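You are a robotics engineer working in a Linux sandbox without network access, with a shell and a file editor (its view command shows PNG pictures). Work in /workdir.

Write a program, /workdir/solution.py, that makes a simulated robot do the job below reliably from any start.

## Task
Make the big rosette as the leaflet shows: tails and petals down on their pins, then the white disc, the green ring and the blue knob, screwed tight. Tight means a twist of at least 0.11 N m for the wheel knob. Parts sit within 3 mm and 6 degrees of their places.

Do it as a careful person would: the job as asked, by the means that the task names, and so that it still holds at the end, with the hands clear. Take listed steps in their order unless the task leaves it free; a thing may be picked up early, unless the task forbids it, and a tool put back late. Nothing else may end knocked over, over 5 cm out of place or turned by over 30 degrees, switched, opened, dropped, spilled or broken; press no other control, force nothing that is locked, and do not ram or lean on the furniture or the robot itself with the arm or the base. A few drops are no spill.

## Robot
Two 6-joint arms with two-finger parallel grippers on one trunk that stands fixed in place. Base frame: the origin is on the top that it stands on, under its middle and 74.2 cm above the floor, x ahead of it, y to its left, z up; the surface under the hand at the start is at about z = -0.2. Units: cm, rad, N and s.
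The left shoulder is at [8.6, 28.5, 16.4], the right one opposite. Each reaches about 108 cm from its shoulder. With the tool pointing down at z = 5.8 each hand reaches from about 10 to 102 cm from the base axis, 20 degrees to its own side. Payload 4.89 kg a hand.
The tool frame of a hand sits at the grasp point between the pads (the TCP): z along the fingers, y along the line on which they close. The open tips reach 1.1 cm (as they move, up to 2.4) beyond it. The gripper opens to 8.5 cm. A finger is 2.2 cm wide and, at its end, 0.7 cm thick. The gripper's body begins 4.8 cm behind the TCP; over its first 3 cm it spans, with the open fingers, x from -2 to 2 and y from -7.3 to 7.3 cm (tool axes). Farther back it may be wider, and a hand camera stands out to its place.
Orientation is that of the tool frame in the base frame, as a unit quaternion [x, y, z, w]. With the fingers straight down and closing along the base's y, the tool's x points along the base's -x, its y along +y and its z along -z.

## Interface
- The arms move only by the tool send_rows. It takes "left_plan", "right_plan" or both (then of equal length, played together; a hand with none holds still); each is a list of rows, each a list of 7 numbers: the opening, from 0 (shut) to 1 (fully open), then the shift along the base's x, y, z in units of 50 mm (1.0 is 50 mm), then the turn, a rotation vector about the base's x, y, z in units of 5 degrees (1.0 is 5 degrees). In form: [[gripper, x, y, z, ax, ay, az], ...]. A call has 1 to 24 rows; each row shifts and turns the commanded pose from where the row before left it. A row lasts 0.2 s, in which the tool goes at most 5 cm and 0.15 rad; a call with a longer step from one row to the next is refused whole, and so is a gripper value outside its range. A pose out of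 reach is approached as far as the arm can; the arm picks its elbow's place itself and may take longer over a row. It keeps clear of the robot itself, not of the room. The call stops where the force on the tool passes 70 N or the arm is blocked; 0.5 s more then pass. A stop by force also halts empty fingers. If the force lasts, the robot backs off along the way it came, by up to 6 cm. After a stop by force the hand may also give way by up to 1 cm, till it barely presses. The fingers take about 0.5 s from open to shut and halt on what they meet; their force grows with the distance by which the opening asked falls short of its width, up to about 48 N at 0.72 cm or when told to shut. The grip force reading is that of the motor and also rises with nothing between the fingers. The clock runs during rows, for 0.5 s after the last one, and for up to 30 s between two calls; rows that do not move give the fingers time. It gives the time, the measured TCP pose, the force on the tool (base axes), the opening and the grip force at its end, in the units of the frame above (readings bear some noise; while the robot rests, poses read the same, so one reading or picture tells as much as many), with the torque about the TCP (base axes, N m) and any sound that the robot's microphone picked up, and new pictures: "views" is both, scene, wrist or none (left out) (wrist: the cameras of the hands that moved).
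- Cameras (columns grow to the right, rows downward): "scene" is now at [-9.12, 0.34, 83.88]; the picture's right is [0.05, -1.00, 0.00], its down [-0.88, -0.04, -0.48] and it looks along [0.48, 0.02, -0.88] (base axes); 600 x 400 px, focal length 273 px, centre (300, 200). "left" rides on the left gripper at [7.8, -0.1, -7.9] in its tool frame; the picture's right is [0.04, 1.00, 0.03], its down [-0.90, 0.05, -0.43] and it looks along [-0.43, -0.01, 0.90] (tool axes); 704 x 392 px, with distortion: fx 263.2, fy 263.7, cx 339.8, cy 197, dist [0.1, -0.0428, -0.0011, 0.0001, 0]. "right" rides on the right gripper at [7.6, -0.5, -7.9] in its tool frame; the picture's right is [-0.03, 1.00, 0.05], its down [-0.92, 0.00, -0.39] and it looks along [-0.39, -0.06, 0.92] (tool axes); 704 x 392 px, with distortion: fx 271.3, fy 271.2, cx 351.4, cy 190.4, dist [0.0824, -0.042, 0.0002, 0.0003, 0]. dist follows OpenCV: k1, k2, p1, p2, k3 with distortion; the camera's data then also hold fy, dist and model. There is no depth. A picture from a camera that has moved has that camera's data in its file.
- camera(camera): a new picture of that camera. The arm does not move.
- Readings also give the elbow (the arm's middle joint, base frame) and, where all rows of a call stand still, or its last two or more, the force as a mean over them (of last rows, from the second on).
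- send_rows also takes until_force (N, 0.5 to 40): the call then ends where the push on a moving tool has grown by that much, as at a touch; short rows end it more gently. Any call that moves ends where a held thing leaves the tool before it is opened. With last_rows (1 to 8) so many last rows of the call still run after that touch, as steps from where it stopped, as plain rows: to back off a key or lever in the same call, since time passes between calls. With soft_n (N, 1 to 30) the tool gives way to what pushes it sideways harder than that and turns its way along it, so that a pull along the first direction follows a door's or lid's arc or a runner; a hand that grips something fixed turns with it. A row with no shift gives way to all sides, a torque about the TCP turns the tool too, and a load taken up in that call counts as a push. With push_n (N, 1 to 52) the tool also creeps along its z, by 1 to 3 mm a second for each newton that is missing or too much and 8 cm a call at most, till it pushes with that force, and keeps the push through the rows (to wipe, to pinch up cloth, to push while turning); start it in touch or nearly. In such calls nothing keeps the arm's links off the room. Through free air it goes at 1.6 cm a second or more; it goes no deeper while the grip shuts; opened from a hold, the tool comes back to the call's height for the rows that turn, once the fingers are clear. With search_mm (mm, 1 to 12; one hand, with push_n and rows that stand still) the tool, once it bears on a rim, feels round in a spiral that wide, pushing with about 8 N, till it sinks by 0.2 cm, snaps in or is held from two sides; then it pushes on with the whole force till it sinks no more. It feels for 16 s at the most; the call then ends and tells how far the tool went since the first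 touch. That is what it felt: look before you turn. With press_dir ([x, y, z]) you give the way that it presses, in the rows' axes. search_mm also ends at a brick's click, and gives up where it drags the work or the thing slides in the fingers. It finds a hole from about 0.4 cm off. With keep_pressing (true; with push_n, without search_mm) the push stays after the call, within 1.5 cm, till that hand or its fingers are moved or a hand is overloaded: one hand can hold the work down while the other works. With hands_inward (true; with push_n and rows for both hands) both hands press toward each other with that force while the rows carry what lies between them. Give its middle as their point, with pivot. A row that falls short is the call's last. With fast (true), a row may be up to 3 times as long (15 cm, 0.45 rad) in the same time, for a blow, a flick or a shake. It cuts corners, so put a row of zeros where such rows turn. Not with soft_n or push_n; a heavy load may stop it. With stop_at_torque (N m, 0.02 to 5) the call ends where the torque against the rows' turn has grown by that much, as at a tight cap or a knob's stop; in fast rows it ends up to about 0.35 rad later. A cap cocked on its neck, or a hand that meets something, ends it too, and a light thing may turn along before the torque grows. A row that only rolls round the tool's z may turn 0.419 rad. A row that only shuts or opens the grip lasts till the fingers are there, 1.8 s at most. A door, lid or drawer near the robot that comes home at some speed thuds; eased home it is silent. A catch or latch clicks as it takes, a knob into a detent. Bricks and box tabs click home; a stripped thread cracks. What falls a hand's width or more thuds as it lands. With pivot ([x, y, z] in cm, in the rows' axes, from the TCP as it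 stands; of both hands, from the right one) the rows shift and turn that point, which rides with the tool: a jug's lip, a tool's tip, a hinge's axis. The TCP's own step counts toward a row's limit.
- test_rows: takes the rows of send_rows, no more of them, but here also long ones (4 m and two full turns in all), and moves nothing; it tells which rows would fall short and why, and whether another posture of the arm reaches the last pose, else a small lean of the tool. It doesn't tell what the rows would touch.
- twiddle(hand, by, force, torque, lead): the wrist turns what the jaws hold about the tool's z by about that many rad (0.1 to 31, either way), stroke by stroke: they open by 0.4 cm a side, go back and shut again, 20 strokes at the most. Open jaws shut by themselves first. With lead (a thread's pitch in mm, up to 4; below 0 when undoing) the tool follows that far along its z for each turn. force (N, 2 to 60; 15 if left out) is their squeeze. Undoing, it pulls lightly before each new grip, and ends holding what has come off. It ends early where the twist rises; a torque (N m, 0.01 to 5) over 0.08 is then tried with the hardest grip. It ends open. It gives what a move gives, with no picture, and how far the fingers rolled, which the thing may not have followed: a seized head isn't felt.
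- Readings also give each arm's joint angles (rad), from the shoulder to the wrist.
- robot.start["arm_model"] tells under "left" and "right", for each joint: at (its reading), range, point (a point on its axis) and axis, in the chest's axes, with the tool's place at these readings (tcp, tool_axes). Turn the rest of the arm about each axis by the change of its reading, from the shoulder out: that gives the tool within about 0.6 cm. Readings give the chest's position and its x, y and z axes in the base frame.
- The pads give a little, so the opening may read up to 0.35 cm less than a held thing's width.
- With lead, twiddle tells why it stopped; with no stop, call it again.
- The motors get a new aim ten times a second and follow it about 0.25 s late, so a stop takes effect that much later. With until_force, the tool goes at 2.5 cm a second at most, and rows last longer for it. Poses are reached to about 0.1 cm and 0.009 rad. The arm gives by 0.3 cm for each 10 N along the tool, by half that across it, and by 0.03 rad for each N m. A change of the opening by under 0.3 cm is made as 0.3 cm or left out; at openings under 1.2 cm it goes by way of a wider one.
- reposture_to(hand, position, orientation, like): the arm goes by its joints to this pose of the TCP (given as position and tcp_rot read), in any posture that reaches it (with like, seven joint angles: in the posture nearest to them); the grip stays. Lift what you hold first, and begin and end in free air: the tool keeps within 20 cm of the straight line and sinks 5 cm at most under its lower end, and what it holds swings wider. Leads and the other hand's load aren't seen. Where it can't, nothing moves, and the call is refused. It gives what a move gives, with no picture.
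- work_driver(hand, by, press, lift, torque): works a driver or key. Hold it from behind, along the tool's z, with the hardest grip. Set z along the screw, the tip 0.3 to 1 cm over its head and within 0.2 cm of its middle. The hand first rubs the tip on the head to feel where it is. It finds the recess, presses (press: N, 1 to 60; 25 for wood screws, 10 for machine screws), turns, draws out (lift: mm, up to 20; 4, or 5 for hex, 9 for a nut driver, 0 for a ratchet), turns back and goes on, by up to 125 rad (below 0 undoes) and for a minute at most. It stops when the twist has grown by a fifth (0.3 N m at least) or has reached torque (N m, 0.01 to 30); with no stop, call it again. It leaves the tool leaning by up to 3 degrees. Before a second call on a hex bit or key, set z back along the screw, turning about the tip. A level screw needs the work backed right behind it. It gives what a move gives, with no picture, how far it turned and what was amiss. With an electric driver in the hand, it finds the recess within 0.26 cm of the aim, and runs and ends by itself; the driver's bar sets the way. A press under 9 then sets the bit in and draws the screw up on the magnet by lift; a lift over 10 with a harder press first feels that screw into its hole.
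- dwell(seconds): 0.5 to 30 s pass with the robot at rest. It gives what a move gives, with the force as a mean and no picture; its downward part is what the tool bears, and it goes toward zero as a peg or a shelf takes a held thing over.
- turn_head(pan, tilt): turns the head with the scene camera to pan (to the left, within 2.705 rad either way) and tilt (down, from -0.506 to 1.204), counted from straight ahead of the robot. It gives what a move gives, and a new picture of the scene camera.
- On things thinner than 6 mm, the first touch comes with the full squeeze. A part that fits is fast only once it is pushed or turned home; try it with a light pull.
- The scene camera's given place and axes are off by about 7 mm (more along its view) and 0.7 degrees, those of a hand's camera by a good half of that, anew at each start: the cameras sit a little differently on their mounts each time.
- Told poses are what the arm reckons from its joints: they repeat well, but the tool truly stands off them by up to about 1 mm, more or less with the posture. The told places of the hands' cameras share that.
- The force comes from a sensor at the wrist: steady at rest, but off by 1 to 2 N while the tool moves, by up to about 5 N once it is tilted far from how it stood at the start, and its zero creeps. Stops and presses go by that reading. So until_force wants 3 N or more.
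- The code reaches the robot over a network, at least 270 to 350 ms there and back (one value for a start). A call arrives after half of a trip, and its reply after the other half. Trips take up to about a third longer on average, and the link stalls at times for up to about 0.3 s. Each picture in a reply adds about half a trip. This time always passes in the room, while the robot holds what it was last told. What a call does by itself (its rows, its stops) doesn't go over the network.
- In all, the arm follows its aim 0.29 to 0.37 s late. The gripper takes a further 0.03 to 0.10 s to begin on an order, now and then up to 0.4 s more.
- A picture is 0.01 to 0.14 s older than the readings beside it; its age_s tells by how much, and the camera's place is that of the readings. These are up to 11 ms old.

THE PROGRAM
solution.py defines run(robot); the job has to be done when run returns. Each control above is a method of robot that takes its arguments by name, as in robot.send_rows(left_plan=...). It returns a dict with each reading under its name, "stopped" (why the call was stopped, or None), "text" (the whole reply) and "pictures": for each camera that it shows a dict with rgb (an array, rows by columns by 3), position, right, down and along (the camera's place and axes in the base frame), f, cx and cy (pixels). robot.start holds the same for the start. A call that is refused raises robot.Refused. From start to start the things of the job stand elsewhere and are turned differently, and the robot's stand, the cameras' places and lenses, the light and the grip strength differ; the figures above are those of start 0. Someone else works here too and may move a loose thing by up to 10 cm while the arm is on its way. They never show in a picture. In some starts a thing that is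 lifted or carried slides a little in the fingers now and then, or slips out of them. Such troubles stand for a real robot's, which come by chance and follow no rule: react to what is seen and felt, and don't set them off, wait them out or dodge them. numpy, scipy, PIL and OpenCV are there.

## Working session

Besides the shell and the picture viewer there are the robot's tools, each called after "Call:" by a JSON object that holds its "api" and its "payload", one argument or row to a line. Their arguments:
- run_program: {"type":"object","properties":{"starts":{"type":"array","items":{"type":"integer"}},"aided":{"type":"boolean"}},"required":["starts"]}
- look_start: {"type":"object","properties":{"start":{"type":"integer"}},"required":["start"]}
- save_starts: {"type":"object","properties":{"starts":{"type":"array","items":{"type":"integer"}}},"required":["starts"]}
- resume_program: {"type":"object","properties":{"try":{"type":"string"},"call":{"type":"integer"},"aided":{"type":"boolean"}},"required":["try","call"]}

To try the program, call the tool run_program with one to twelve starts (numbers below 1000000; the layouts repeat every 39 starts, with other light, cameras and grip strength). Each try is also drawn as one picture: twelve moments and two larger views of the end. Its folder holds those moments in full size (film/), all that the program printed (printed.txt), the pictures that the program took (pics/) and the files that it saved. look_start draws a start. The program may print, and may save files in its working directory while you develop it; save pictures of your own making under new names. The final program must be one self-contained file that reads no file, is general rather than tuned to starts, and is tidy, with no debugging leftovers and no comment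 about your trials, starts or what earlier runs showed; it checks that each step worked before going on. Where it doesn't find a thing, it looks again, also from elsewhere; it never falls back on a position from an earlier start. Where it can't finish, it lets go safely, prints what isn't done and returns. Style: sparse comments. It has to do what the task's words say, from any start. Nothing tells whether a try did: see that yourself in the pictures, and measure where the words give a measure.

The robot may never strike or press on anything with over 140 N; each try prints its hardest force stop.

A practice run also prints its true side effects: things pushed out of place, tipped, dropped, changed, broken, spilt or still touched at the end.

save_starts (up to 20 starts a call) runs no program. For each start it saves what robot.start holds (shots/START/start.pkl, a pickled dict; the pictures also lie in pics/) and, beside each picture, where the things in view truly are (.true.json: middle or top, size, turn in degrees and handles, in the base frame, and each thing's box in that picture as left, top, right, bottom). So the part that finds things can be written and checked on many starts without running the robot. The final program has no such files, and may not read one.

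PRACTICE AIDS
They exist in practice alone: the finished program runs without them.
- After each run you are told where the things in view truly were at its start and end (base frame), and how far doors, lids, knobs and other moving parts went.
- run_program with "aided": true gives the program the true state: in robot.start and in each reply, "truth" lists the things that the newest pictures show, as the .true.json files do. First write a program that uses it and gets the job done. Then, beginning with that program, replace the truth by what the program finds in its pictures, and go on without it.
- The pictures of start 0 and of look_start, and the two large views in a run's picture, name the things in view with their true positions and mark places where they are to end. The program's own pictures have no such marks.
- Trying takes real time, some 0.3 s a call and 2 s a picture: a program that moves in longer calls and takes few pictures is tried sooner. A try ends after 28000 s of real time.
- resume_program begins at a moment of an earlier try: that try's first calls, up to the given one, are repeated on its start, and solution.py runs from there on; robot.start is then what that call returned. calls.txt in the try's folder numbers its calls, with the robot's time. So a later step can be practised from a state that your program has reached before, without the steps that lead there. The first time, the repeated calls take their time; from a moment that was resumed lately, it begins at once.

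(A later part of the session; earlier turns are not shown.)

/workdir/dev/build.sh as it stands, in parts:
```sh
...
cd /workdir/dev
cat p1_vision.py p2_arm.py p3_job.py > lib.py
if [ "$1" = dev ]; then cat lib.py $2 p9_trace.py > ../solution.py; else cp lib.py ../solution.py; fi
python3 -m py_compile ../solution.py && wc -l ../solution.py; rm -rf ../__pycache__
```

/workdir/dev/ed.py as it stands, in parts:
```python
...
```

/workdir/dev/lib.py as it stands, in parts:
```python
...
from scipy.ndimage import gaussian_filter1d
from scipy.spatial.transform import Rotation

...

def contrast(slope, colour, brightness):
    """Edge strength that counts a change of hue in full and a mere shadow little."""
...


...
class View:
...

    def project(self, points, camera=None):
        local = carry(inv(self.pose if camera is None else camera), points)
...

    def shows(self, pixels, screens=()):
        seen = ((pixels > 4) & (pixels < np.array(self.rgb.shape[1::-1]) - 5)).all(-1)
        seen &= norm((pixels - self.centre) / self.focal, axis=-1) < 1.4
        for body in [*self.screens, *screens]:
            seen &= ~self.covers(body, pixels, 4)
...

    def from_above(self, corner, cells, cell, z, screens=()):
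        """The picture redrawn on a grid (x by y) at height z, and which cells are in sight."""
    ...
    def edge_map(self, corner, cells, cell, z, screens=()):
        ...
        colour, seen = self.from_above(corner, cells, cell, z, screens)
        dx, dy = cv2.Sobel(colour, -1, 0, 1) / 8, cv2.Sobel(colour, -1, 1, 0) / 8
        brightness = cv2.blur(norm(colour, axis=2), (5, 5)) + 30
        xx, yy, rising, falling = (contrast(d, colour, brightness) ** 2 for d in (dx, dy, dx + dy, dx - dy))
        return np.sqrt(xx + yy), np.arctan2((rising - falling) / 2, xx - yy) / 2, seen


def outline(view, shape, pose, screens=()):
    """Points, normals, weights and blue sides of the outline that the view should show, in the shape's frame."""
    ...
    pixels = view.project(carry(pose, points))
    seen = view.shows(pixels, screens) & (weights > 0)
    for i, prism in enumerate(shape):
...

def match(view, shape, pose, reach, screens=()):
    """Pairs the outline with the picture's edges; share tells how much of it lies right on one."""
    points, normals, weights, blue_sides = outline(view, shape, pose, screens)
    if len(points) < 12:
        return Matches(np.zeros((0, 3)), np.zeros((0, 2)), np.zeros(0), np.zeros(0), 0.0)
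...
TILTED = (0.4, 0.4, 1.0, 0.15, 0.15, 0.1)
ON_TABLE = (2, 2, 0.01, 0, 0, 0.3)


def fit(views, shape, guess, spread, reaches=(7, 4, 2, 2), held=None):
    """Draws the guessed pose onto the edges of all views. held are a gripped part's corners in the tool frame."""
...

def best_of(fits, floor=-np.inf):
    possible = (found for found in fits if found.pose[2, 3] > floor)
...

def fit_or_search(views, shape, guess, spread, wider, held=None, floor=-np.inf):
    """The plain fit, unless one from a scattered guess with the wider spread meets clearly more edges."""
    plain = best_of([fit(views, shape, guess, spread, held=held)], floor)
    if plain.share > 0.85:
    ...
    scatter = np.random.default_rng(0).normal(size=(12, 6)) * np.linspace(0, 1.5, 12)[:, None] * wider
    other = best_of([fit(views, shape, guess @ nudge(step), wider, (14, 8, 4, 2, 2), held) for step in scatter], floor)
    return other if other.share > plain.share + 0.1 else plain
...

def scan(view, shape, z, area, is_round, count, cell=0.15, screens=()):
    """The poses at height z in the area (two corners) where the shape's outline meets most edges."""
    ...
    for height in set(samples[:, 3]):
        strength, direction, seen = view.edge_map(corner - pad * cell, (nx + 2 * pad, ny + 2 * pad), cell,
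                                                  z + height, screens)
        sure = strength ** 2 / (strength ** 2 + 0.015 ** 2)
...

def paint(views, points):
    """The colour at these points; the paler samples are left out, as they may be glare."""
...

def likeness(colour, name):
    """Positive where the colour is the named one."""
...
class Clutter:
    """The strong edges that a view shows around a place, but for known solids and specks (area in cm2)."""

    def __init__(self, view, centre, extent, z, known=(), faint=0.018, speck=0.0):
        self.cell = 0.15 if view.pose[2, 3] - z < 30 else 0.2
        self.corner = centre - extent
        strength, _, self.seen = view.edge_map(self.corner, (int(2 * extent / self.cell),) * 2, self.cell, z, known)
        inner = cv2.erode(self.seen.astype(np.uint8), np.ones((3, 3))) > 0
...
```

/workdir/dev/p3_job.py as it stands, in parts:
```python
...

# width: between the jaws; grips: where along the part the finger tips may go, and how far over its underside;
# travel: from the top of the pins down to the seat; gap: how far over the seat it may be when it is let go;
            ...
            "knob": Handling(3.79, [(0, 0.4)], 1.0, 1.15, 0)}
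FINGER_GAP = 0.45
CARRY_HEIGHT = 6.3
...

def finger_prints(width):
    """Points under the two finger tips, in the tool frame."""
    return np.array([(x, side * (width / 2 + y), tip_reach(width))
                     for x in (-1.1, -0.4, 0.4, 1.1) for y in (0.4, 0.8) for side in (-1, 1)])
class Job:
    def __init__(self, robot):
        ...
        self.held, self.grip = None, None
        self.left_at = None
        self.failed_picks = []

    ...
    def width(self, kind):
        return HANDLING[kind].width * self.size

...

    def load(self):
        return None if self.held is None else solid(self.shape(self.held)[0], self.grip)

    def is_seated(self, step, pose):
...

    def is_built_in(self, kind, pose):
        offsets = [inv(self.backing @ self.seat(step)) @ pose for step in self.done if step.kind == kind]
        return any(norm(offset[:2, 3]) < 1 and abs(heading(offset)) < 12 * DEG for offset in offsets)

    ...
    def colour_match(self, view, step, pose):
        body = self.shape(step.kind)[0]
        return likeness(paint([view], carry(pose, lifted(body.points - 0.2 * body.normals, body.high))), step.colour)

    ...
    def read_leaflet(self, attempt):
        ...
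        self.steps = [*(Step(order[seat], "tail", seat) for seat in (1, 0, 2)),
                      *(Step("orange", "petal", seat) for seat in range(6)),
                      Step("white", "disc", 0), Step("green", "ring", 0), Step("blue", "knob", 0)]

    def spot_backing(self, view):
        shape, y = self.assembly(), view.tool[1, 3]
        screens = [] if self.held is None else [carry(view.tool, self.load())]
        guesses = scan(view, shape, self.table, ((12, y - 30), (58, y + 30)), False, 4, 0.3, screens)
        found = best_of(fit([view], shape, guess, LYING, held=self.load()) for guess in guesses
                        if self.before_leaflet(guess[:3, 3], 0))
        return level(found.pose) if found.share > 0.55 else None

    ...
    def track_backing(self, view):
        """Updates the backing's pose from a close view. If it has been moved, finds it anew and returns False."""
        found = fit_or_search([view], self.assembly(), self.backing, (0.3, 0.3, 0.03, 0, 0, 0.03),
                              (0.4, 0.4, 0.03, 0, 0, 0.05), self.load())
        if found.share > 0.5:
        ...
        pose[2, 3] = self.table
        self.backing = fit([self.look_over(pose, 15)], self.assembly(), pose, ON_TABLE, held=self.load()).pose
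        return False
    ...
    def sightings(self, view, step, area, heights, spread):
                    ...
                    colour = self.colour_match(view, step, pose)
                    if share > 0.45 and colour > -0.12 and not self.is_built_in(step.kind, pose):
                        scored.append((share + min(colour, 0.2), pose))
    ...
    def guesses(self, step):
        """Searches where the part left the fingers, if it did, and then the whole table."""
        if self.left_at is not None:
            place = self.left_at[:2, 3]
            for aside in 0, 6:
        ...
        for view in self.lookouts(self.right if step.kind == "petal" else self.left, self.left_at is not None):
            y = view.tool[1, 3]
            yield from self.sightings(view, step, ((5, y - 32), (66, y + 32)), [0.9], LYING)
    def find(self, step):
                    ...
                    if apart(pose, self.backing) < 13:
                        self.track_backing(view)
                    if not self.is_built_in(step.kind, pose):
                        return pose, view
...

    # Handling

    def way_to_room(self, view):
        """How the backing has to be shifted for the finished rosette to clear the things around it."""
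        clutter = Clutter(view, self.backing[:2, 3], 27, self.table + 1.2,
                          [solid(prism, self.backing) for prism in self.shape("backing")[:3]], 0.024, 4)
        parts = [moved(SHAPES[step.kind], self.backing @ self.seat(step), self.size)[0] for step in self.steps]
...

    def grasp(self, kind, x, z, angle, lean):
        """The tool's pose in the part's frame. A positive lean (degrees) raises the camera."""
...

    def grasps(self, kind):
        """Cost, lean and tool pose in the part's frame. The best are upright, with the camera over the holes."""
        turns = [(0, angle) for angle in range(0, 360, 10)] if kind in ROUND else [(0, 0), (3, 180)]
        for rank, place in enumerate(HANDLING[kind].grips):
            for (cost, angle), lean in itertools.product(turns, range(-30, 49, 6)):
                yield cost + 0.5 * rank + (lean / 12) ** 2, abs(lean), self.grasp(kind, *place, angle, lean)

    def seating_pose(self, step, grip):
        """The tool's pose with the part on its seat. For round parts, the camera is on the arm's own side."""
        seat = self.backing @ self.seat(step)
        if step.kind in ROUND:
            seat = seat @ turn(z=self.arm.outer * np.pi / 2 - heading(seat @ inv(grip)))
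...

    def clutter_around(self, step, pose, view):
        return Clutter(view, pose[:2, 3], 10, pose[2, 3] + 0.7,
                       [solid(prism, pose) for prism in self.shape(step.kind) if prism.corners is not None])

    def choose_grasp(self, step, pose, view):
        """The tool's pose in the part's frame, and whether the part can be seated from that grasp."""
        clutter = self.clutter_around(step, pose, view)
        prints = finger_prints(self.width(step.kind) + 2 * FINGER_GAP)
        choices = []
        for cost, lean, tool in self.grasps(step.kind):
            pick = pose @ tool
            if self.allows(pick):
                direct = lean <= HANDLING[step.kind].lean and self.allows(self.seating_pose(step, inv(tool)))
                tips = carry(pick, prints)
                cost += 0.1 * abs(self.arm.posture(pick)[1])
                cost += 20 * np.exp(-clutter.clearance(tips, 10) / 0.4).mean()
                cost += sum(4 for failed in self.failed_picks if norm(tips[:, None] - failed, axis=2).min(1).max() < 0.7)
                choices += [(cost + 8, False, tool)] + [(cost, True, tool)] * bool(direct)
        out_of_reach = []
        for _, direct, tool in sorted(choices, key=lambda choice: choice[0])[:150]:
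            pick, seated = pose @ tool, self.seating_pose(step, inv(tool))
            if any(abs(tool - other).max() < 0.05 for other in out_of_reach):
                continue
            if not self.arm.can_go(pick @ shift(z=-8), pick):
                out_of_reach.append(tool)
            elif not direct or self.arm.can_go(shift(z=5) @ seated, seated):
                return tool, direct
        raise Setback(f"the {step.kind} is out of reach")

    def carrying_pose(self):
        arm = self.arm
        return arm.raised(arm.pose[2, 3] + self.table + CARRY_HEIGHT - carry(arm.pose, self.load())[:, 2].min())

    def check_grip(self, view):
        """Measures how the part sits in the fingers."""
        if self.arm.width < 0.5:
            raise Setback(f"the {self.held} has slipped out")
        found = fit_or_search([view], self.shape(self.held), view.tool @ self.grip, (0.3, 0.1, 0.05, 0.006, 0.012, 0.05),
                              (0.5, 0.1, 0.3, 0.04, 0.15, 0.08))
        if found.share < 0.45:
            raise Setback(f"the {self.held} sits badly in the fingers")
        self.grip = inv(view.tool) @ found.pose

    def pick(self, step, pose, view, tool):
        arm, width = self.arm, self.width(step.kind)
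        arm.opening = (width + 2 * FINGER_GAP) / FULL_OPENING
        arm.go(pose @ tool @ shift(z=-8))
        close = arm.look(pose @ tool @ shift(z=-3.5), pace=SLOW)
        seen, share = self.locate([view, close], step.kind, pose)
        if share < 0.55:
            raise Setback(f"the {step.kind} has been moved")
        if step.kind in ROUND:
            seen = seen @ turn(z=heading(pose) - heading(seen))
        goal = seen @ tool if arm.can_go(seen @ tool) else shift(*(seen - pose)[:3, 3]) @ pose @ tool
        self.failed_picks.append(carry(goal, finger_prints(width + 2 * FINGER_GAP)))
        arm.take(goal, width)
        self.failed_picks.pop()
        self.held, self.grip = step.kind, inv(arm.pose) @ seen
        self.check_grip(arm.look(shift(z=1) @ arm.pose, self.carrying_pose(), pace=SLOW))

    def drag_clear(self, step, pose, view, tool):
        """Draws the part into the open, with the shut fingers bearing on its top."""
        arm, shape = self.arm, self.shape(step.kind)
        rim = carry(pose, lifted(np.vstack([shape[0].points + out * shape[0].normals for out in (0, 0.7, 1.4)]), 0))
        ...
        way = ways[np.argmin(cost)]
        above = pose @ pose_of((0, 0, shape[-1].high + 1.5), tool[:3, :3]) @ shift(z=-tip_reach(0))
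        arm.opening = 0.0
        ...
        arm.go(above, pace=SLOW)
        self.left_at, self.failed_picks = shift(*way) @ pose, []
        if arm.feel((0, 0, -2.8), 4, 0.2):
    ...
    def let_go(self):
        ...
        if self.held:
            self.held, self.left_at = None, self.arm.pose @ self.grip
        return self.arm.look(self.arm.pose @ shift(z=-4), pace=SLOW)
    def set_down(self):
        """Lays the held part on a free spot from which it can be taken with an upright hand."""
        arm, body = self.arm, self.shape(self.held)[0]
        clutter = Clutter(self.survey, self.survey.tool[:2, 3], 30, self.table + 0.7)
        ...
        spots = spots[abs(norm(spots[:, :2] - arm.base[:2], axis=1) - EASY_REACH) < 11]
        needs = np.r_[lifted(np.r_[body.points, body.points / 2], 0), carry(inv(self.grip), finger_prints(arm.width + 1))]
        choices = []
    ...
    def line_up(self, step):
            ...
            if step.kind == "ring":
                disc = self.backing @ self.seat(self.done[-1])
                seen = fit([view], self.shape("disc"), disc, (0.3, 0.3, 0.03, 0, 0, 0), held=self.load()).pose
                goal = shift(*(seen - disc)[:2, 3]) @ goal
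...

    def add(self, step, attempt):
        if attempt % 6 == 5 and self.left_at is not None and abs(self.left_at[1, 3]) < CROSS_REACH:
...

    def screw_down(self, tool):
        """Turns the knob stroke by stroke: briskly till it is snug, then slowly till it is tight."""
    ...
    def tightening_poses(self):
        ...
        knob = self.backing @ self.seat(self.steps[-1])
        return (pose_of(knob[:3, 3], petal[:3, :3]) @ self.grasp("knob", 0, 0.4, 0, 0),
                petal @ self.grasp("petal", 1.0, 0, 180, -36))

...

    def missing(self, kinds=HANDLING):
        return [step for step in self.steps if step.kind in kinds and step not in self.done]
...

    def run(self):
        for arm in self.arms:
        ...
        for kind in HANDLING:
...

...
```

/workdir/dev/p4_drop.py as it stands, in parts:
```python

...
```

```bash
cd /workdir/dev && python3 - <<'E'
from ed import Ed
with Ed('p1_vision.py') as e:
    e.rep('''    def project(self, points, camera=None):''','''    def hiding(self, solids):
        view = copy.copy(self)
        view.screens = [*self.screens, *solids]
        return view

    def project(self, points, camera=None):''')
    e.rep("def shows(self, pixels, screens=()):","def shows(self, pixels):")
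    e.rep("for body in [*self.screens, *screens]:","for body in self.screens:")
    e.span("    def from_above(","        dx, dy = cv2.Sobel",'''    def edge_map(self, corner, cells, cell, z):
        """Strength and direction of the edges on a grid (x by y) at height z, and which cells are in sight."""
        grid = np.indices(cells).transpose(1, 2, 0) * cell + corner
        pixels = self.project(np.dstack([grid, np.full(cells, z)]))
        blur = max(0.5, 0.4 * cell * self.focal[0] / (self.pose[2, 3] - z))
        colour = self.colours(pixels, cv2.GaussianBlur(self.rgb, (0, 0), blur))
''')
    e.rep("xx - yy) / 2, seen","xx - yy) / 2, self.shows(pixels)")
    e.rep("def outline(view, shape, pose, screens=()):","def outline(view, shape, pose):")
    e.rep("view.shows(pixels, screens) & (weights > 0)","view.shows(pixels)")
    e.rep("def match(view, shape, pose, reach, screens=()):","def match(view, shape, pose, reach):")
    e.rep("outline(view, shape, pose, screens)\n","outline(view, shape, pose)\n")
    e.span("def fit(views","def best_of",'''def fit(views, shape, guess, spread, reaches=(7, 4, 2, 2)):
    """Draws the guessed pose onto the edges of all views."""
    values = np.zeros(6)
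    for reach in reaches:
        found = [match(view, shape, guess @ nudge(values), reach) for view in views]
        values = refine(lambda x: np.concatenate([misfit(v, m, guess @ nudge(x)) for v, m in zip(views, found)]),
                        np.concatenate([m.weights for m in found]), values, spread, reach / 2)
    pose = guess @ nudge(values)
    return Fit(pose, min(match(view, shape, pose, 2).share for view in views))


''')
    e.rep("wider, held=None, floor","wider, floor")
    e.rep("guess, spread, held=held)]","guess, spread)]")
    e.rep("(14, 8, 4, 2, 2), held)","(14, 8, 4, 2, 2))")
    e.rep("count, cell=0.15, screens=()):","count, cell=0.15):")
    e.rep('''(nx + 2 * pad, ny + 2 * pad), cell,
                                                  z + height, screens)''','''(nx + 2 * pad, ny + 2 * pad), cell, z + height)''')
    e.rep("around a place, but for known solids and specks (area in cm2)","around a place, but for specks (area in cm2)")
    e.rep("z, known=(), faint","z, faint")
    e.rep("self.cell, z, known)","self.cell, z)")
    e.rep('''def contrast(''','''def solids(shape, pose):
    return [solid(prism, pose) for prism in shape if prism.corners is not None]


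def contrast(''')
    e.rep('''    def hiding(self, solids):
        view = copy.copy(self)
        view.screens = [*self.screens, *solids]''','''    def hiding(self, bodies):
        view = copy.copy(self)
        view.screens = [*self.screens, *bodies]''')
    e.span("def paint(","def likeness",'''def paint(view, points):
    """The colour at these points; the paler samples are left out, as they may be glare."""
    pixels = view.project(points)
    samples = view.colours(pixels[None])[0][view.shows(pixels)]
    samples = np.log(np.maximum(samples, 0) + 8) if len(samples) else np.zeros((1, 3))
    return np.median(samples[np.argsort(np.ptp(samples, axis=1))[len(samples) // 3:]], 0)


''')
with Ed('p3_job.py') as e:
    e.span("# width: between","FINGER_GAP =",'''# grips: where on the part the finger tips may go (x, y, turn in degrees) and how wide it is there;
# height: of the finger tips over its underside; travel: from the top of the pins down to the seat;
# gap: how far over the seat it may be when it is let go; lean: how far the hand may lean there, in degrees.
Handling = namedtuple("Handling", "grips height travel gap lean")
HANDLING = {"tail": Handling([(x, 0, 0, 2.38) for x in (1.2, 0.5, 2.2, 3.0, -1.4, -2.8, -4.2)], 0.15, 0.75, 0.35, 24),
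            "petal": Handling([(0.7, 0, 0, 4.68), (0.1, -0.17, 30, 4.98), (0.1, 0.17, -30, 4.98), (0, 0, 90, 7.03)],
                              0.15, 0.75, 0.35, 24),
            "disc": Handling([(0, 0, 0, 2.98)], 0.8, 2.6, 0.35, 24),
            "ring": Handling([(0, 0, 0, 5.79)], 0.25, 1.0, 0.35, 18),
            "knob": Handling([(0, 0, 0, 3.79)], 0.4, 1.0, 1.15, 0)}
# tool: its pose in the part's frame; direct: whether the part can be seated from this grasp.
Grasp = namedtuple("Grasp", "tool width direct")
''')
    e.rep('''def finger_prints(width):
    """Points under the two finger tips, in the tool frame."""
    return np.array([(x, side * (width / 2 + y), tip_reach(width))''','''def leaning(tips, width, lean):
    """The tool's pose with the finger tips at this place. A positive lean (degrees) raises the camera."""
    return tips @ shift(z=1.1 * abs(np.sin(lean * DEG))) @ turn(y=lean * DEG) @ overhead(0, 0, tip_reach(width))


def finger_prints(width):
    """Points under the two finger tips, in the tool frame, as they go round a thing of this width."""
    return np.array([(x, side * (width / 2 + FINGER_GAP + y), tip_reach(width))''')
    e.rep("        self.left_at = None\n        self.failed","        self.left_at = {}\n        self.failed")
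    e.rep("HANDLING[kind].width * self.size","HANDLING[kind].grips[0][3] * self.size")
    e.rep('''    def load(self):
        return None if self.held is None else solid(self.shape(self.held)[0], self.grip)
''','''    def missing(self):
        return [step for step in self.steps if step not in self.done]

    def past_load(self, view):
        return view.hiding(solids(self.shape(self.held.kind), view.tool @ self.grip)) if self.held else view
''')
    e.rep('''    def is_built_in(self, kind, pose):
        offsets = [inv(self.backing @ self.seat(step)) @ pose for step in self.done if step.kind == kind]
''','''    def is_in_use(self, step, pose):
        offsets = [inv(self.backing @ self.seat(other)) @ pose
                   for other in self.done if other.kind == step.kind and other != step]
''')
    e.s=e.s.replace("self.is_built_in(step.kind, pose)","self.is_in_use(step, pose)").replace("paint([view], ","paint(view, ")
    e.rep("for seat in range(6)),","for seat in (1, 2, 3, 4, 5, 0)),")
    e.span("    def spot_backing","        return level(",'''    def spot_backing(self, view):
        view, shape, y = self.past_load(view), self.assembly(), view.tool[1, 3]
        guesses = scan(view, shape, self.table, ((12, y - 30), (58, y + 30)), False, 4, 0.3)
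        found = best_of(fit([view], shape, guess, LYING) for guess in guesses if self.before_leaflet(guess[:3, 3], 0))
''')
    e.rep('''fit_or_search([view], self.assembly(), self.backing, (0.3, 0.3, 0.03, 0, 0, 0.03),
                              (0.4, 0.4, 0.03, 0, 0, 0.05), self.load())''','''fit_or_search([self.past_load(view)], self.assembly(), self.backing, (0.3, 0.3, 0.03, 0, 0, 0.03),
                              (0.4, 0.4, 0.03, 0, 0, 0.05))''')
    e.rep("fit([self.look_over(pose, 15)], self.assembly(), pose, ON_TABLE, held=self.load())","fit([self.past_load(self.look_over(pose, 15))], self.assembly(), pose, ON_TABLE)")
    e.span("        if self.left_at is not None:\n            place","            y = view.tool[1, 3]",'''        last = self.left_at.get(step)
        for aside in () if last is None else (0, 6):
            view = self.look_over(shift(y=aside) @ last, 19)
            sightings = self.sightings(view, step, (last[:2, 3] - 7, last[:2, 3] + 7), (0.3, 1.3, 2.3, 3.3), TILTED)
            yield from sorted(sightings, key=lambda pose: apart(pose, last) > 4)
        for view in self.lookouts(self.right if step.kind == "petal" else self.left, last is not None):
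''')
    e.rep("self.track_backing(view)\n                    if not","self.track_backing(view.hiding(solids(self.shape(step.kind), pose)))\n                    if not")
    e.rep('''    # Handling
''','''    def inspect(self, loose):
        """Takes tails and petals that have come off their pins off the list of what is done."""
        for kind, middle in ("tail", 11), ("petal", 0):
            steps, shape = [step for step in self.done if step.kind == kind], self.shape(kind)
            if not steps:
                continue
            view = self.look_over(self.backing @ shift(middle), 17).hiding(loose)
            if not self.track_backing(view):
                raise Setback("the backing has been moved")
            over = [prism for prism in self.assembly() if prism.low > self.seat(steps[0])[2, 3] + 0.5]
            view = view.hiding(solids(over, self.backing))
            for step in steps:
                seat = self.backing @ self.seat(step)
                if len(outline(view, shape, seat)[0]) >= 25 and fit([view], shape, seat, SEATED, (4, 2, 2)).share < 0.5:
                    _log("INSPECT", step)
                    self.done.remove(step)
                    self.left_at[step] = seat

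    # Handling
''')
    e.rep('''        clutter = Clutter(view, self.backing[:2, 3], 27, self.table + 1.2,
                          [solid(prism, self.backing) for prism in self.shape("backing")[:3]], 0.024, 4)''','''        view = view.hiding(solids(self.shape("backing"), self.backing))
        clutter = Clutter(view, self.backing[:2, 3], 27, self.table + 1.2, 0.024, 4)''')
    e.span("    def grasp(self","    def seating_pose",'''    def grasps(self, kind):
        """All grasps with their costs. The best are upright, with the camera over the holes."""
        handling = HANDLING[kind]
        turns = [(0, angle) for angle in range(0, 360, 10)] if kind in ROUND else [(0, 0), (3, 180)]
        for rank, (x, y, angle, width) in enumerate(np.array(handling.grips) * [self.size, self.size, 1, self.size]):
            for (cost, turned), lean in itertools.product(turns, range(-30, 49, 6)):
                tool = leaning(shift(x, y, handling.height) @ turn(z=(angle + turned) * DEG), width, lean)
                direct = x >= 0 and angle == 0 and abs(lean) <= handling.lean
                yield cost + 0.5 * rank + (lean / 12) ** 2, Grasp(tool, width, direct)

''')
    e.span("    def clutter_around","    def check_grip",'''    def clutter_around(self, step, pose, view):
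        return Clutter(view.hiding(solids(self.shape(step.kind), pose)), pose[:2, 3], 10, pose[2, 3] + 0.7)

    def choose_grasp(self, step, pose, view):
        clutter = self.clutter_around(step, pose, view)
        rims = carry(self.backing, np.vstack([lifted(prism.points, prism.high) for prism in self.assembly()]))
        choices = []
        for cost, grasp in self.grasps(step.kind):
            pick = pose @ grasp.tool
            if self.allows(pick):
                tips = carry(pick, finger_prints(grasp.width))
                cost += 0.1 * abs(self.arm.posture(pick)[1])
                cost += 20 * np.exp(-clutter.clearance(tips, 10) / 0.4).mean()
                cost += 9 * np.any((cdist(tips[:, :2], rims[:, :2]) < 0.55) & (rims[:, 2] > tips[:, 2:] + 0.25))
                cost += 9 * sum(cdist(tips, failed).min(1).max() < 0.7 for failed in self.failed_picks)
                choices.append((cost + 7, grasp._replace(direct=False)))
                if grasp.direct and self.allows(self.seating_pose(step, inv(grasp.tool))):
                    choices.append((cost, grasp))
        out_of_reach = []
        for _, grasp in sorted(choices, key=lambda choice: choice[0])[:150]:
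            pick, seated = pose @ grasp.tool, self.seating_pose(step, inv(grasp.tool))
            if any(grasp.tool is tool for tool in out_of_reach):
                continue
            if not self.arm.can_go(pick @ shift(z=-8), pick):
                out_of_reach.append(grasp.tool)
            elif not grasp.direct or self.arm.can_go(shift(z=5) @ seated, seated):
                return grasp
        raise Setback(f"the {step.kind} is out of reach")

    def carrying_pose(self):
        lowest = solid(self.shape(self.held.kind)[0], self.arm.pose @ self.grip)[:, 2].min()
        return self.arm.raised(self.arm.pose[2, 3] + self.table + CARRY_HEIGHT - lowest)

''')
    e.span("    def check_grip","    def drag_clear",'''    def check_grip(self, view):
        """Measures how the part sits in the fingers."""
        kind = self.held.kind
        if self.arm.width < 0.5:
            raise Setback(f"the {kind} has slipped out")
        found = fit_or_search([view], self.shape(kind), view.tool @ self.grip, (0.3, 0.1, 0.05, 0.006, 0.012, 0.05),
                              (0.5, 0.1, 0.3, 0.04, 0.15, 0.08))
        if found.share < 0.45:
            raise Setback(f"the {kind} sits badly in the fingers")
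        self.grip = inv(view.tool) @ found.pose

    def pick(self, step, pose, view, grasp):
        arm, planned = self.arm, pose @ grasp.tool
        arm.opening = (grasp.width + 2 * FINGER_GAP) / FULL_OPENING
        arm.go(planned @ shift(z=-8))
        seen, share = self.locate([view, arm.look(planned @ shift(z=-3.5), pace=SLOW)], step.kind, pose)
        if share < 0.55:
            raise Setback(f"the {step.kind} has been moved")
        if step.kind in ROUND:
            seen = seen @ turn(z=heading(pose) - heading(seen))
        goal = seen @ grasp.tool
        if not arm.can_go(goal):
            goal = shift(*(seen - pose)[:3, 3]) @ planned
        self.failed_picks.append(carry(goal, finger_prints(grasp.width)))
        arm.take(goal, grasp.width)
        self.held, self.grip, self.failed_picks = step, inv(arm.pose) @ seen, []
        self.done = [other for other in self.done if other != step]
        self.check_grip(arm.look(shift(z=1) @ arm.pose, self.carrying_pose(), pace=SLOW))

''')
    e.rep("def drag_clear(self, step, pose, view, tool):","def drag_clear(self, step, pose, view, grasp):")
    e.rep("1.5), tool[:3, :3])","1.5), grasp.tool[:3, :3])")
    e.rep("self.left_at, self.failed_picks = shift(*way) @ pose, []","self.left_at[step], self.failed_picks = shift(*way) @ pose, []")
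    e.rep("self.held, self.left_at = None, self.arm.pose @ self.grip","self.left_at[self.held] = self.arm.pose @ self.grip\n            self.held = None")
    e.rep("self.arm, self.shape(self.held)[0]","self.arm, self.shape(self.held.kind)[0]")
    e.rep("finger_prints(arm.width + 1))]","finger_prints(arm.width))]")
    e.rep('''                disc = self.backing @ self.seat(self.done[-1])
                seen = fit([view], self.shape("disc"), disc, (0.3, 0.3, 0.03, 0, 0, 0), held=self.load()).pose''','''                disc = self.backing @ self.seat(self.steps[-3])
                seen = fit([self.past_load(view)], self.shape("disc"), disc, (0.3, 0.3, 0.03, 0, 0, 0)).pose''')
    e.span("    def add(self","    def screw_down",'''    def put_on(self, step):
        self.lower_onto_seat(step)
        seat = self.backing @ self.seat(step)
        if step.kind == "knob":
            self.arm.twist(seat[:3, 3], 1.2, SNUG)
        pose, share = self.locate([self.let_go()], step.kind, seat)
        if share < 0.55 or not self.is_seated(step, pose):
            raise Setback(f"the {step.kind} is not on its seat")

    def add_part(self, attempt):
        """Seats the first part that is missing. The last four cover the others, so they may have to come off for it."""
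        step = max([self.missing()[0], *set(self.steps[-4:]) & set(self.done)], key=self.steps.index)
        if attempt % 6 == 5 and step in self.left_at and abs(self.left_at[step][1, 3]) < CROSS_REACH:
            self.use(self.other)
        pose, view = self.find(step)
        if step in self.left_at or step.kind == "disc":
            self.inspect(solids(self.shape(step.kind), pose))
        if step in self.done or not self.is_seated(step, pose):
            grasp = self.choose_grasp(step, pose, view)
            failures = sum(norm(prints.mean(0) - pose[:3, 3]) < 5 for prints in self.failed_picks)
            if failures >= 3 and pose[2, 3] < self.table + 1.2:
                self.drag_clear(step, pose, view, grasp)
                raise Setback(f"the {step.kind} is hemmed in")
            self.pick(step, pose, view, grasp)
            hid_petals = step.kind == "disc" and apart(pose, self.backing) < 12
            if not grasp.direct or step != self.missing()[0] or hid_petals:
                raise Setback(f"the {step.kind} has to be laid aside first")
            self.put_on(step)
        self.done.append(step)

''')
    e.rep('''        return (pose_of(knob[:3, 3], petal[:3, :3]) @ self.grasp("knob", 0, 0.4, 0, 0),
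                petal @ self.grasp("petal", 1.0, 0, 180, -36))''','''        return (leaning(pose_of(knob[:3, 3], petal[:3, :3]) @ shift(z=HANDLING["knob"].height), self.width("knob"), 0),
                leaning(petal @ shift(self.size) @ turn(z=np.pi), self.width("petal"), -36))''')
    e.span("    def missing(self, kinds","    def run(self):","")
    e.rep('''        for kind in HANDLING:
            self.build_layer(kind)
        self.persist(self.tighten)
''','''        for _ in range(3 * len(self.steps)):
            self.persist(self.add_part)
            if not self.missing():
                return self.persist(self.tighten)
        raise Setback("parts keep coming off")
''')
with Ed('p1_vision.py') as e:
    e.rep("from scipy.spatial.transform","from scipy.spatial.distance import cdist\nfrom scipy.spatial.transform")
    e.rep("ON_TABLE = (2, 2, 0.01, 0, 0, 0.3)\n","ON_TABLE = (2, 2, 0.01, 0, 0, 0.3)\nSEATED = (0.1, 0.1, 0.02, 0, 0, 0.04)\n")
with Ed('p9_trace.py') as e:
    e.rep("(v.id, v.args, v.mount_error.copy())","(v.id, v.args, v.mount_error.copy(), v.screens)")
    e.rep("'add', 'go'","'add_part', 'put_on', 'go'")
with Ed('tv.py') as e:
    e.rep("id,(mount,width),err=rec; v=View(s.pic(id),mount,err.copy(),width);","id,(mount,width),err=rec[:3]; v=View(s.pic(id),mount,err.copy(),width); v.screens=rec[3] if len(rec)>3 else v.screens;")
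open('p4_drop.py','w').write('''

# ---- practice only: lets parts fall ----
_rng = None
_go, _put = Arm.go, Job.put_on
_seen = set()
def _put2(job, step):
    global _rng, _job
    _job = job
    if _rng is None: _rng = np.random.default_rng(int(abs(job.robot.start["left_position"][0]) * 100) + SEED)
    if step not in _seen: job.drop = _rng.choice(['end', 'end', 'end', 'any', 'low'])
    _seen.add(step)
    return _put(job, step)
def _go2(arm, *poses, pace=3.5, views="none"):
    job = globals().get('_job'); who = _sys._getframe(2).f_code.co_name + _sys._getframe(1).f_code.co_name
    if job and job.held and job.drop:
        first = 'line_up' in who and pace > SLOW
        if first if job.drop == 'any' or (job.drop == 'end' and job.held.kind not in ROUND) else (not first and ('line_up' in who or 'lower' in who)):
            steps = arm.steps(poses, pace)
            n = _rng.integers(1, len(steps)) if job.drop == 'any' or not first else max(1, len(steps) - _rng.integers(1, 6))
            job.drop = None
            arm.send(steps[:n]); arm.opening = (arm.width + 0.5) / FULL_OPENING; arm.send([np.zeros(6)]); arm.grip(0)
            _log('DROP', job.held.kind, [(t['centre'], t['yaw'], t['tilt']) for t in _T['calls'][-1][2].get('truth') or [] if job.held.kind in t['name'] and 'tray' not in t['name'] and norm(t['centre'][:2] - (arm.pose @ job.grip)[:2, 3]) < 5])
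            raise Setback.__new__(Setback)
    return _go(arm, *poses, pace=pace, views=views)
Arm.go, Job.put_on = _go2, _put2
SEED = 0
''')
E
./build.sh dev; python3 -m pyflakes lib.py 2>&1 | head; cat > res.py <<'E'
# res.py RUNPREFIX : judges the end state from the last true states in the traces
import sys,glob,pickle,numpy as np,re
for d in sorted(glob.glob(f'/workdir/runs/{sys.argv[1]}*')):
    L=open(d+'/trace.txt').read().split('\n'); n=0; ev=[]
    for l in L:
        m=re.match(r'(\d+) ',l); n=int(m[1]) if m else n
        if l.startswith(('INSPECT','KNOB')): ev.append(f'{n}:{l[:60]}')
        if l.startswith('GAP') and float(l.split()[-1])>(1.0 if 'knob' in l else .25): ev.append(f'{n}:gap {l.split()[2][6:-2]} {l.split()[-1]}')
    w=[l.split()[-1].strip('] ') for l in L if '/wring' in l]
    print(d.split('/')[-1],'wring',w[-4:],*ev)
E
```

```text
1294 ../solution.py
python3.13: No module named pyflakes
```

Call:
{"api": "run_program", "payload": {
  "starts": [0,7,9,10,11,12],
  "aided": true
}}

```text
start 0: the program ran to its end; ended at 1148 s after 429 calls; force stops 0; side effects: none; picture: runs/025_start0/film.png
truly, at the start (base frame, cm): rosette backing middle [31.2, 3.7, 2.2], turned 30.0 degrees; rosette petal middle [30.0, -20.7, 1.3], turned -38.0 degrees; rosette petal middle [30.7, -30.5, 1.3], turned -87.0 degrees; rosette petal middle [38.6, -18.3, 1.3], turned -87.0 degrees; rosette petal middle [39.2, -30.0, 1.3], turned -87.0 degrees; rosette petal middle [47.0, -17.8, 1.3], turned -87.0 degrees; rosette petal middle [47.6, -29.6, 1.3], turned -87.0 degrees; rosette tail middle [27.8, 39.0, 1.5], turned 175.0 degrees; rosette tail middle [27.3, 33.1, 1.5], turned 175.0 degrees; rosette disc middle [40.2,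 40.1, 1.1], turned 58.0 degrees; rosette ring middle [41.2, 23.2, 0.8], turned 14.0 degrees; wheel knob middle [29.2, 25.5, 1.0], turned -148.0 degrees; petal tray middle [38.9, -24.1, 0.5], turned -87.0 degrees; big rosette leaflet middle [62.9, 8.8, 13.1], turned -88.0 degrees; white t-shirt middle [42.9, -48.0, 3.0], its own corners (two of the hem, then the upper outer ends) [[35.0, -48.8, -0.1], [42.1, -47.7, -0.1], [48.1, -57.7, -0.1], [37.1, -40.6, -0.1]], the middle of its top edge [51.3, -50.0, 0.3], 20% lying open; rosette parts tray middle [34.1, 34.3, 0.6], turned -95.0 degrees
truly, at the end (base frame, cm): rosette backing middle [30.7, 4.2, 2.2], turned 27.0 degrees; rosette petal middle [24.0, 7.6, 1.7], turned 176.0 degrees; rosette petal middle [31.4, 2.9, 1.7], turned -60.0 degrees; rosette petal middle [26.8, 11.8, 1.7], turned 116.0 degrees; rosette petal middle [34.1, 7.0, 1.7], turned -4.0 degrees; rosette petal middle [31.9, 11.5, 1.7], turned 55.0 degrees; rosette petal middle [26.3, 3.1, 1.7], turned -124.0 degrees; rosette tail middle [30.7, -4.3, 0.9], turned -78.0 degrees; rosette tail middle [34.3, -3.1, 0.9], turned -64.0 degrees; rosette tail middle [37.4, -1.0, 0.9], turned -51.0 degrees; rosette disc middle [29.0, 7.3, 2.9], turned -55.0 degrees; rosette ring middle [29.1, 7.3, 3.1], turned -159.0 degrees; wheel knob middle [29.1, 7.3, 4.3], turned 147.0 degrees; petal tray middle [38.9, -24.1, 0.5], turned -87.0 degrees; big rosette leaflet middle [62.9, 8.8, 13.1], turned -88.0 degrees; rosette parts tray middle [34.1, 34.3, 0.6], turned -95.0 degrees
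calls 429 cpu 35

start 7: the program ran to its end; ended at 1219 s after 441 calls; force stops 0; side effects: none; picture: runs/025_start7/film.png
truly, at the start (base frame, cm): rosette backing middle [32.2, 7.6, 1.6], turned -33.0 degrees; rosette petal middle [30.1, -12.9, 0.8], turned -93.0 degrees; rosette petal middle [30.7, -22.3, 0.8], turned 127.0 degrees; rosette petal middle [38.6, -13.3, 0.8], turned -93.0 degrees; rosette petal middle [38.1, -24.1, 0.8], turned -93.0 degrees; rosette petal middle [47.1, -12.5, 0.8], turned 8.0 degrees; rosette petal middle [46.5, -24.5, 0.8], turned -93.0 degrees; rosette tail middle [31.7, 48.4, 0.8], turned 169.0 degrees; rosette tail middle [30.7, 42.4, 0.8], turned -179.0 degrees; rosette tail middle [30.7, 36.1, 0.8], turned -179.0 degrees; rosette disc middle [43.4, 45.6, 0.4], turned 6.0 degrees; rosette ring middle [46.3, 28.9, 0.1], turned -112.0 degrees; wheel knob middle [26.8, 26.7, 0.3], turned -162.0 degrees; big rosette leaflet middle [65.2, 9.9, 12.4], turned -93.0 degrees; rosette parts tray middle [37.7, 38.2, -0.1], turned -89.0 degrees; petal tray middle [38.3, -18.7, -0.1], turned -93.0 degrees
truly, at the end (base frame, cm): rosette backing middle [32.3, 10.4, 1.6], turned -36.0 degrees; rosette petal middle [36.6, 8.6, 1.1], turned -63.0 degrees; rosette petal middle [39.6, 12.8, 1.1], turned -6.0 degrees; rosette petal middle [37.5, 17.6, 1.1], turned 55.0 degrees; rosette petal middle [32.2, 18.1, 1.1], turned 114.0 degrees; rosette petal middle [31.4, 9.1, 1.1], turned -125.0 degrees; rosette petal middle [29.2, 13.9, 1.1], turned 174.0 degrees; rosette tail middle [24.6, 6.2, 0.3], turned -138.0 degrees; rosette tail middle [27.4, 3.5, 0.3], turned -126.0 degrees; rosette tail middle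 [30.9, 1.7, 0.3], turned -112.0 degrees; rosette disc middle [34.4, 13.3, 2.3], turned -117.0 degrees; rosette ring middle [34.5, 13.4, 2.6], turned -141.0 degrees; wheel knob middle [34.4, 13.3, 3.8], turned 27.0 degrees; petal tray middle [38.3, -18.7, -0.1], turned -93.0 degrees; big rosette leaflet middle [65.2, 9.9, 12.4], turned -93.0 degrees; rosette parts tray middle [37.7, 38.2, -0.1], turned -89.0 degrees
@ 283 the knob has to be laid aside first
calls 441 cpu 36

start 9: the program ran to its end; ended at 1111 s after 421 calls; force stops 0; side effects: none; picture: runs/025_start9/film.png
truly, at the start (base frame, cm): rosette backing middle [35.6, 9.2, 1.9], turned 110.0 degrees; rosette petal middle [31.8, -19.7, 1.0], turned -76.0 degrees; rosette petal middle [34.3, -31.8, 1.0], turned 101.0 degrees; rosette petal middle [40.0, -18.5, 1.0], turned -109.0 degrees; rosette petal middle [41.9, -29.0, 1.0], turned 87.0 degrees; rosette petal middle [46.3, -13.6, 1.0], turned 110.0 degrees; rosette petal middle [49.4, -26.2, 1.0], turned -76.0 degrees; rosette tail middle [26.2, 44.7, 1.2], turned -3.0 degrees; rosette tail middle [23.7, 32.0, 1.2], turned -144.0 degrees; rosette tail middle [23.2, 39.1, 1.2], turned -174.0 degrees; rosette disc middle [37.3, 40.5, 0.8], turned -16.0 degrees; rosette ring middle [40.6, 29.0, 0.5], turned 84.0 degrees; wheel knob middle [22.9, 24.1, 0.7], turned -105.0 degrees; big rosette leaflet middle [61.0, 11.6, 12.8], turned -83.0 degrees; petal tray middle [40.6, -23.0, 0.2], turned -76.0 degrees; rosette parts tray middle [31.8, 35.1, 0.3], turned -85.0 degrees
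truly, at the end (base frame, cm): rosette backing middle [36.2, 9.3, 1.9], turned 105.0 degrees; rosette petal middle [29.3, 12.0, 1.5], turned 134.0 degrees; rosette petal middle [34.2, 13.3, 1.5], turned 75.0 degrees; rosette petal middle [28.0, 7.1, 1.5], turned -165.0 degrees; rosette petal middle [31.7, 3.6, 1.5], turned -101.0 degrees; rosette petal middle [37.7, 9.7, 1.5], turned 14.0 degrees; rosette petal middle [36.4, 4.9, 1.5], turned -44.0 degrees; rosette tail middle [44.4, 7.7, 0.7], turned 1.0 degrees; rosette tail middle [43.9, 11.5, 0.7], turned 16.0 degrees; rosette tail middle [42.4, 15.0, 0.7], turned 31.0 degrees; rosette disc middle [32.8, 8.4, 2.6], turned -131.0 degrees; rosette ring middle [32.9, 8.4, 2.8], turned 4.0 degrees; wheel knob middle [32.9, 8.4, 4.0], turned -94.0 degrees; petal tray middle [40.6, -23.0, 0.2], turned -76.0 degrees; big rosette leaflet middle [61.0, 11.6, 12.8], turned -83.0 degrees; rosette parts tray middle [31.8, 35.1, 0.3], turned -85.0 degrees
@ 271 the knob has to be laid aside first
@ 298 the knob is not on its seat
calls 421 cpu 37

start 10: the program ran to its end; ended at 1259 s after 508 calls; force stops 0; side effects: none; picture: runs/025_start10/film.png
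truly, at the start (base frame, cm): rosette backing middle [38.3, 16.8, 1.5], turned -84.0 degrees; rosette petal middle [27.3, -11.4, 0.6], turned 92.0 degrees; rosette petal middle [28.6, -20.0, 0.6], turned -85.0 degrees; rosette petal middle [37.3, -10.5, 0.6], turned 88.0 degrees; rosette petal middle [37.0, -20.8, 0.6], turned 144.0 degrees; rosette petal middle [45.6, -5.5, 0.6], turned -78.0 degrees; rosette petal middle [45.8, -18.5, 0.6], turned -85.0 degrees; rosette tail middle [23.8, 53.1, 0.6], turned -154.0 degrees; rosette tail middle [25.8, 47.4, 0.6], turned -171.0 degrees; rosette tail middle [26.7, 41.6, 0.6], turned -171.0 degrees; rosette disc middle [37.4, 52.9, 0.3], turned 140.0 degrees; rosette ring middle [40.6, 36.6, 0.0], turned -27.0 degrees; wheel knob middle [23.0, 35.9, 0.2], turned -89.0 degrees; big rosette leaflet middle [61.2, 17.6, 12.3], turned -88.0 degrees; petal tray middle [36.8, -13.7, -0.2], turned -85.0 degrees; rosette parts tray middle [32.8, 44.4, -0.2], turned -81.0 degrees
truly, at the end (base frame, cm): rosette backing middle [37.4, 17.2, 1.5], turned -87.0 degrees; rosette petal middle [38.7, 12.7, 1.1], turned -116.0 degrees; rosette petal middle [46.3, 17.6, 1.1], turned 4.0 degrees; rosette petal middle [43.8, 12.9, 1.1], turned -57.0 degrees; rosette petal middle [35.7, 17.1, 1.1], turned -177.0 degrees; rosette petal middle [43.5, 22.0, 1.1], turned 63.0 degrees; rosette petal middle [38.1, 21.8, 1.1], turned 124.0 degrees; rosette tail middle [29.2, 20.7, 0.3], turned 170.0 degrees; rosette tail middle [28.9, 16.7, 0.3], turned -177.0 degrees; rosette tail middle [29.6, 12.7, 0.3], turned -162.0 degrees; rosette disc middle [41.0, 17.4, 2.3], turned 8.0 degrees; rosette ring middle [41.0, 17.4, 2.6], turned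 150.0 degrees; wheel knob middle [41.0, 17.4, 3.8], turned 122.0 degrees; big rosette leaflet middle [61.2, 17.6, 12.3], turned -88.0 degrees; petal tray middle [36.8, -13.7, -0.2], turned -85.0 degrees; rosette parts tray middle [32.8, 44.4, -0.2], turned -81.0 degrees
@ 123 the tail does not go down
@ 352 the knob has to be laid aside first
calls 508 cpu 40

start 11: the program ran to its end; ended at 1251 s after 458 calls; force stops 0; side effects: none; picture: runs/025_start11/film.png
truly, at the start (base frame, cm): rosette backing middle [35.3, 7.7, 1.8], turned -31.0 degrees; rosette petal middle [29.3, -16.6, 1.0], turned -89.0 degrees; rosette petal middle [29.6, -26.8, 1.0], turned -89.0 degrees; rosette petal middle [37.4, -14.6, 1.0], turned -79.0 degrees; rosette petal middle [38.1, -26.6, 1.0], turned -89.0 degrees; rosette petal middle [46.8, -17.3, 1.0], turned 82.0 degrees; rosette petal middle [46.7, -26.3, 1.0], turned -89.0 degrees; rosette tail middle [27.7, 44.2, 1.1], turned 176.0 degrees; rosette tail middle [27.2, 38.1, 1.1], turned 176.0 degrees; rosette tail middle [28.5, 32.2, 1.1], turned 3.0 degrees; rosette disc middle [41.8, 37.8, 0.7], turned -75.0 degrees; rosette ring middle [41.0, 26.1, 0.4], turned -84.0 degrees; wheel knob middle [23.7, 23.6, 0.6], turned 0.0 degrees; big rosette leaflet middle [63.1, 10.0, 12.8], turned -88.0 degrees; rosette parts tray middle [33.6, 33.4, 0.2], turned -94.0 degrees; petal tray middle [38.0, -21.5, 0.2], turned -89.0 degrees
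truly, at the end (base frame, cm): rosette backing middle [35.2, 7.2, 1.8], turned -30.0 degrees; rosette petal middle [31.9, 10.2, 1.4], turned 180.0 degrees; rosette petal middle [39.3, 5.8, 1.4], turned -62.0 degrees; rosette petal middle [34.5, 5.8, 1.4], turned -117.0 degrees; rosette petal middle [34.5, 14.5, 1.4], turned 119.0 degrees; rosette petal middle [41.9, 10.1, 1.4], turned -1.0 degrees; rosette petal middle [39.5, 14.4, 1.4], turned 59.0 degrees; rosette tail middle [28.1, 2.6, 0.6], turned -135.0 degrees; rosette tail middle [31.1, 0.3, 0.6], turned -121.0 degrees; rosette tail middle [34.6, -1.2, 0.6], turned -106.0 degrees; rosette disc middle [36.9, 10.2, 2.5], turned 170.0 degrees; rosette ring middle [36.8, 10.2, 2.8], turned -49.0 degrees; wheel knob middle [36.9, 10.2, 3.9], turned -44.0 degrees; petal tray middle [38.0, -21.5, 0.2], turned -89.0 degrees; big rosette leaflet middle [63.1, 10.0, 12.8], turned -88.0 degrees; rosette parts tray middle [33.6, 33.4, 0.2], turned -94.0 degrees
@ 277 the ring is not on its seat
@ 298 the ring is not on its seat
@ 312 the fingers have missed
calls 458 cpu 40

start 12: the program ran to its end; ended at 1250 s after 480 calls; force stops 0; side effects: none; picture: runs/025_start12/film.png
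truly, at the start (base frame, cm): rosette backing middle [29.1, -2.0, 2.0], turned -19.0 degrees; rosette petal middle [27.8, -25.5, 1.1], turned -68.0 degrees; rosette petal middle [26.4, -38.2, 1.1], turned 157.0 degrees; rosette petal middle [37.7, -26.9, 1.1], turned -88.0 degrees; rosette petal middle [36.3, -37.2, 1.1], turned -87.0 degrees; rosette petal middle [44.9, -26.3, 1.1], turned -66.0 degrees; rosette petal middle [45.4, -37.9, 1.1], turned 45.0 degrees; rosette tail middle [36.2, 28.3, 1.2], turned -34.0 degrees; rosette tail middle [39.9, 33.4, 1.2], turned 160.0 degrees; rosette tail middle [40.5, 39.8, 1.2], turned 162.0 degrees; rosette disc middle [52.8, 29.4, 0.9], turned -150.0 degrees; rosette ring middle [48.1, 15.8, 0.5], turned 86.0 degrees; wheel knob middle [24.0, 22.4, 0.2], turned -172.0 degrees; big rosette leaflet middle [65.6, -1.2, 12.8], turned -95.0 degrees; rosette parts tray middle [44.9, 27.2, 0.3], turned -110.0 degrees; petal tray middle [36.5, -30.8, 0.3], turned -93.0 degrees
truly, at the end (base frame, cm): rosette backing middle [29.0, -2.2, 2.0], turned -20.0 degrees; rosette petal middle [32.0, 6.1, 1.5], turned 70.0 degrees; rosette petal middle [26.9, 5.2, 1.5], turned 130.0 degrees; rosette petal middle [33.5, -2.8, 1.5], turned -50.0 degrees; rosette petal middle [35.3, 2.1, 1.5], turned 10.0 degrees; rosette petal middle [25.1, 0.3, 1.5], turned -170.0 degrees; rosette petal middle [28.4, -3.6, 1.5], turned -111.0 degrees; rosette tail middle [22.6, -8.2, 0.7], turned -124.0 degrees; rosette tail middle [26.1, -10.0, 0.7], turned -110.0 degrees; rosette tail middle [30.0, -10.9, 0.7], turned -96.0 degrees; rosette disc middle [30.2, 1.2, 2.7], turned 110.0 degrees; rosette ring middle [30.1, 1.2, 3.0], turned -32.0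 degrees; wheel knob middle [30.2, 1.2, 5.0], turned 49.0 degrees; petal tray middle [36.5, -30.8, 0.3], turned -93.0 degrees; rosette parts tray middle [44.9, 27.2, 0.3], turned -110.0 degrees; big rosette leaflet middle [65.6, -1.2, 12.8], turned -95.0 degrees
@ 167 the petal has to be laid aside first
@ 306 the right arm is held up
@ 317 the right arm is held up
@ 328 the right arm is held up
@ 339 the right arm is held up
@ 350 the right arm is held up
@ 361 the right arm is held up
@ 372 the right arm is held up
@ 383 the right arm is held up
@ 395 the right arm is held up
@ 406 the right arm is held up
@ 419 the right arm is held up
@ 430 the right arm is held up
@ 441 the right arm is held up
@ 452 the right arm is held up
@ 463 the right arm is held up
@ 474 the right arm is held up
Not done: tightening the knob. Reason: the right arm is held up.
calls 480 cpu 36
```

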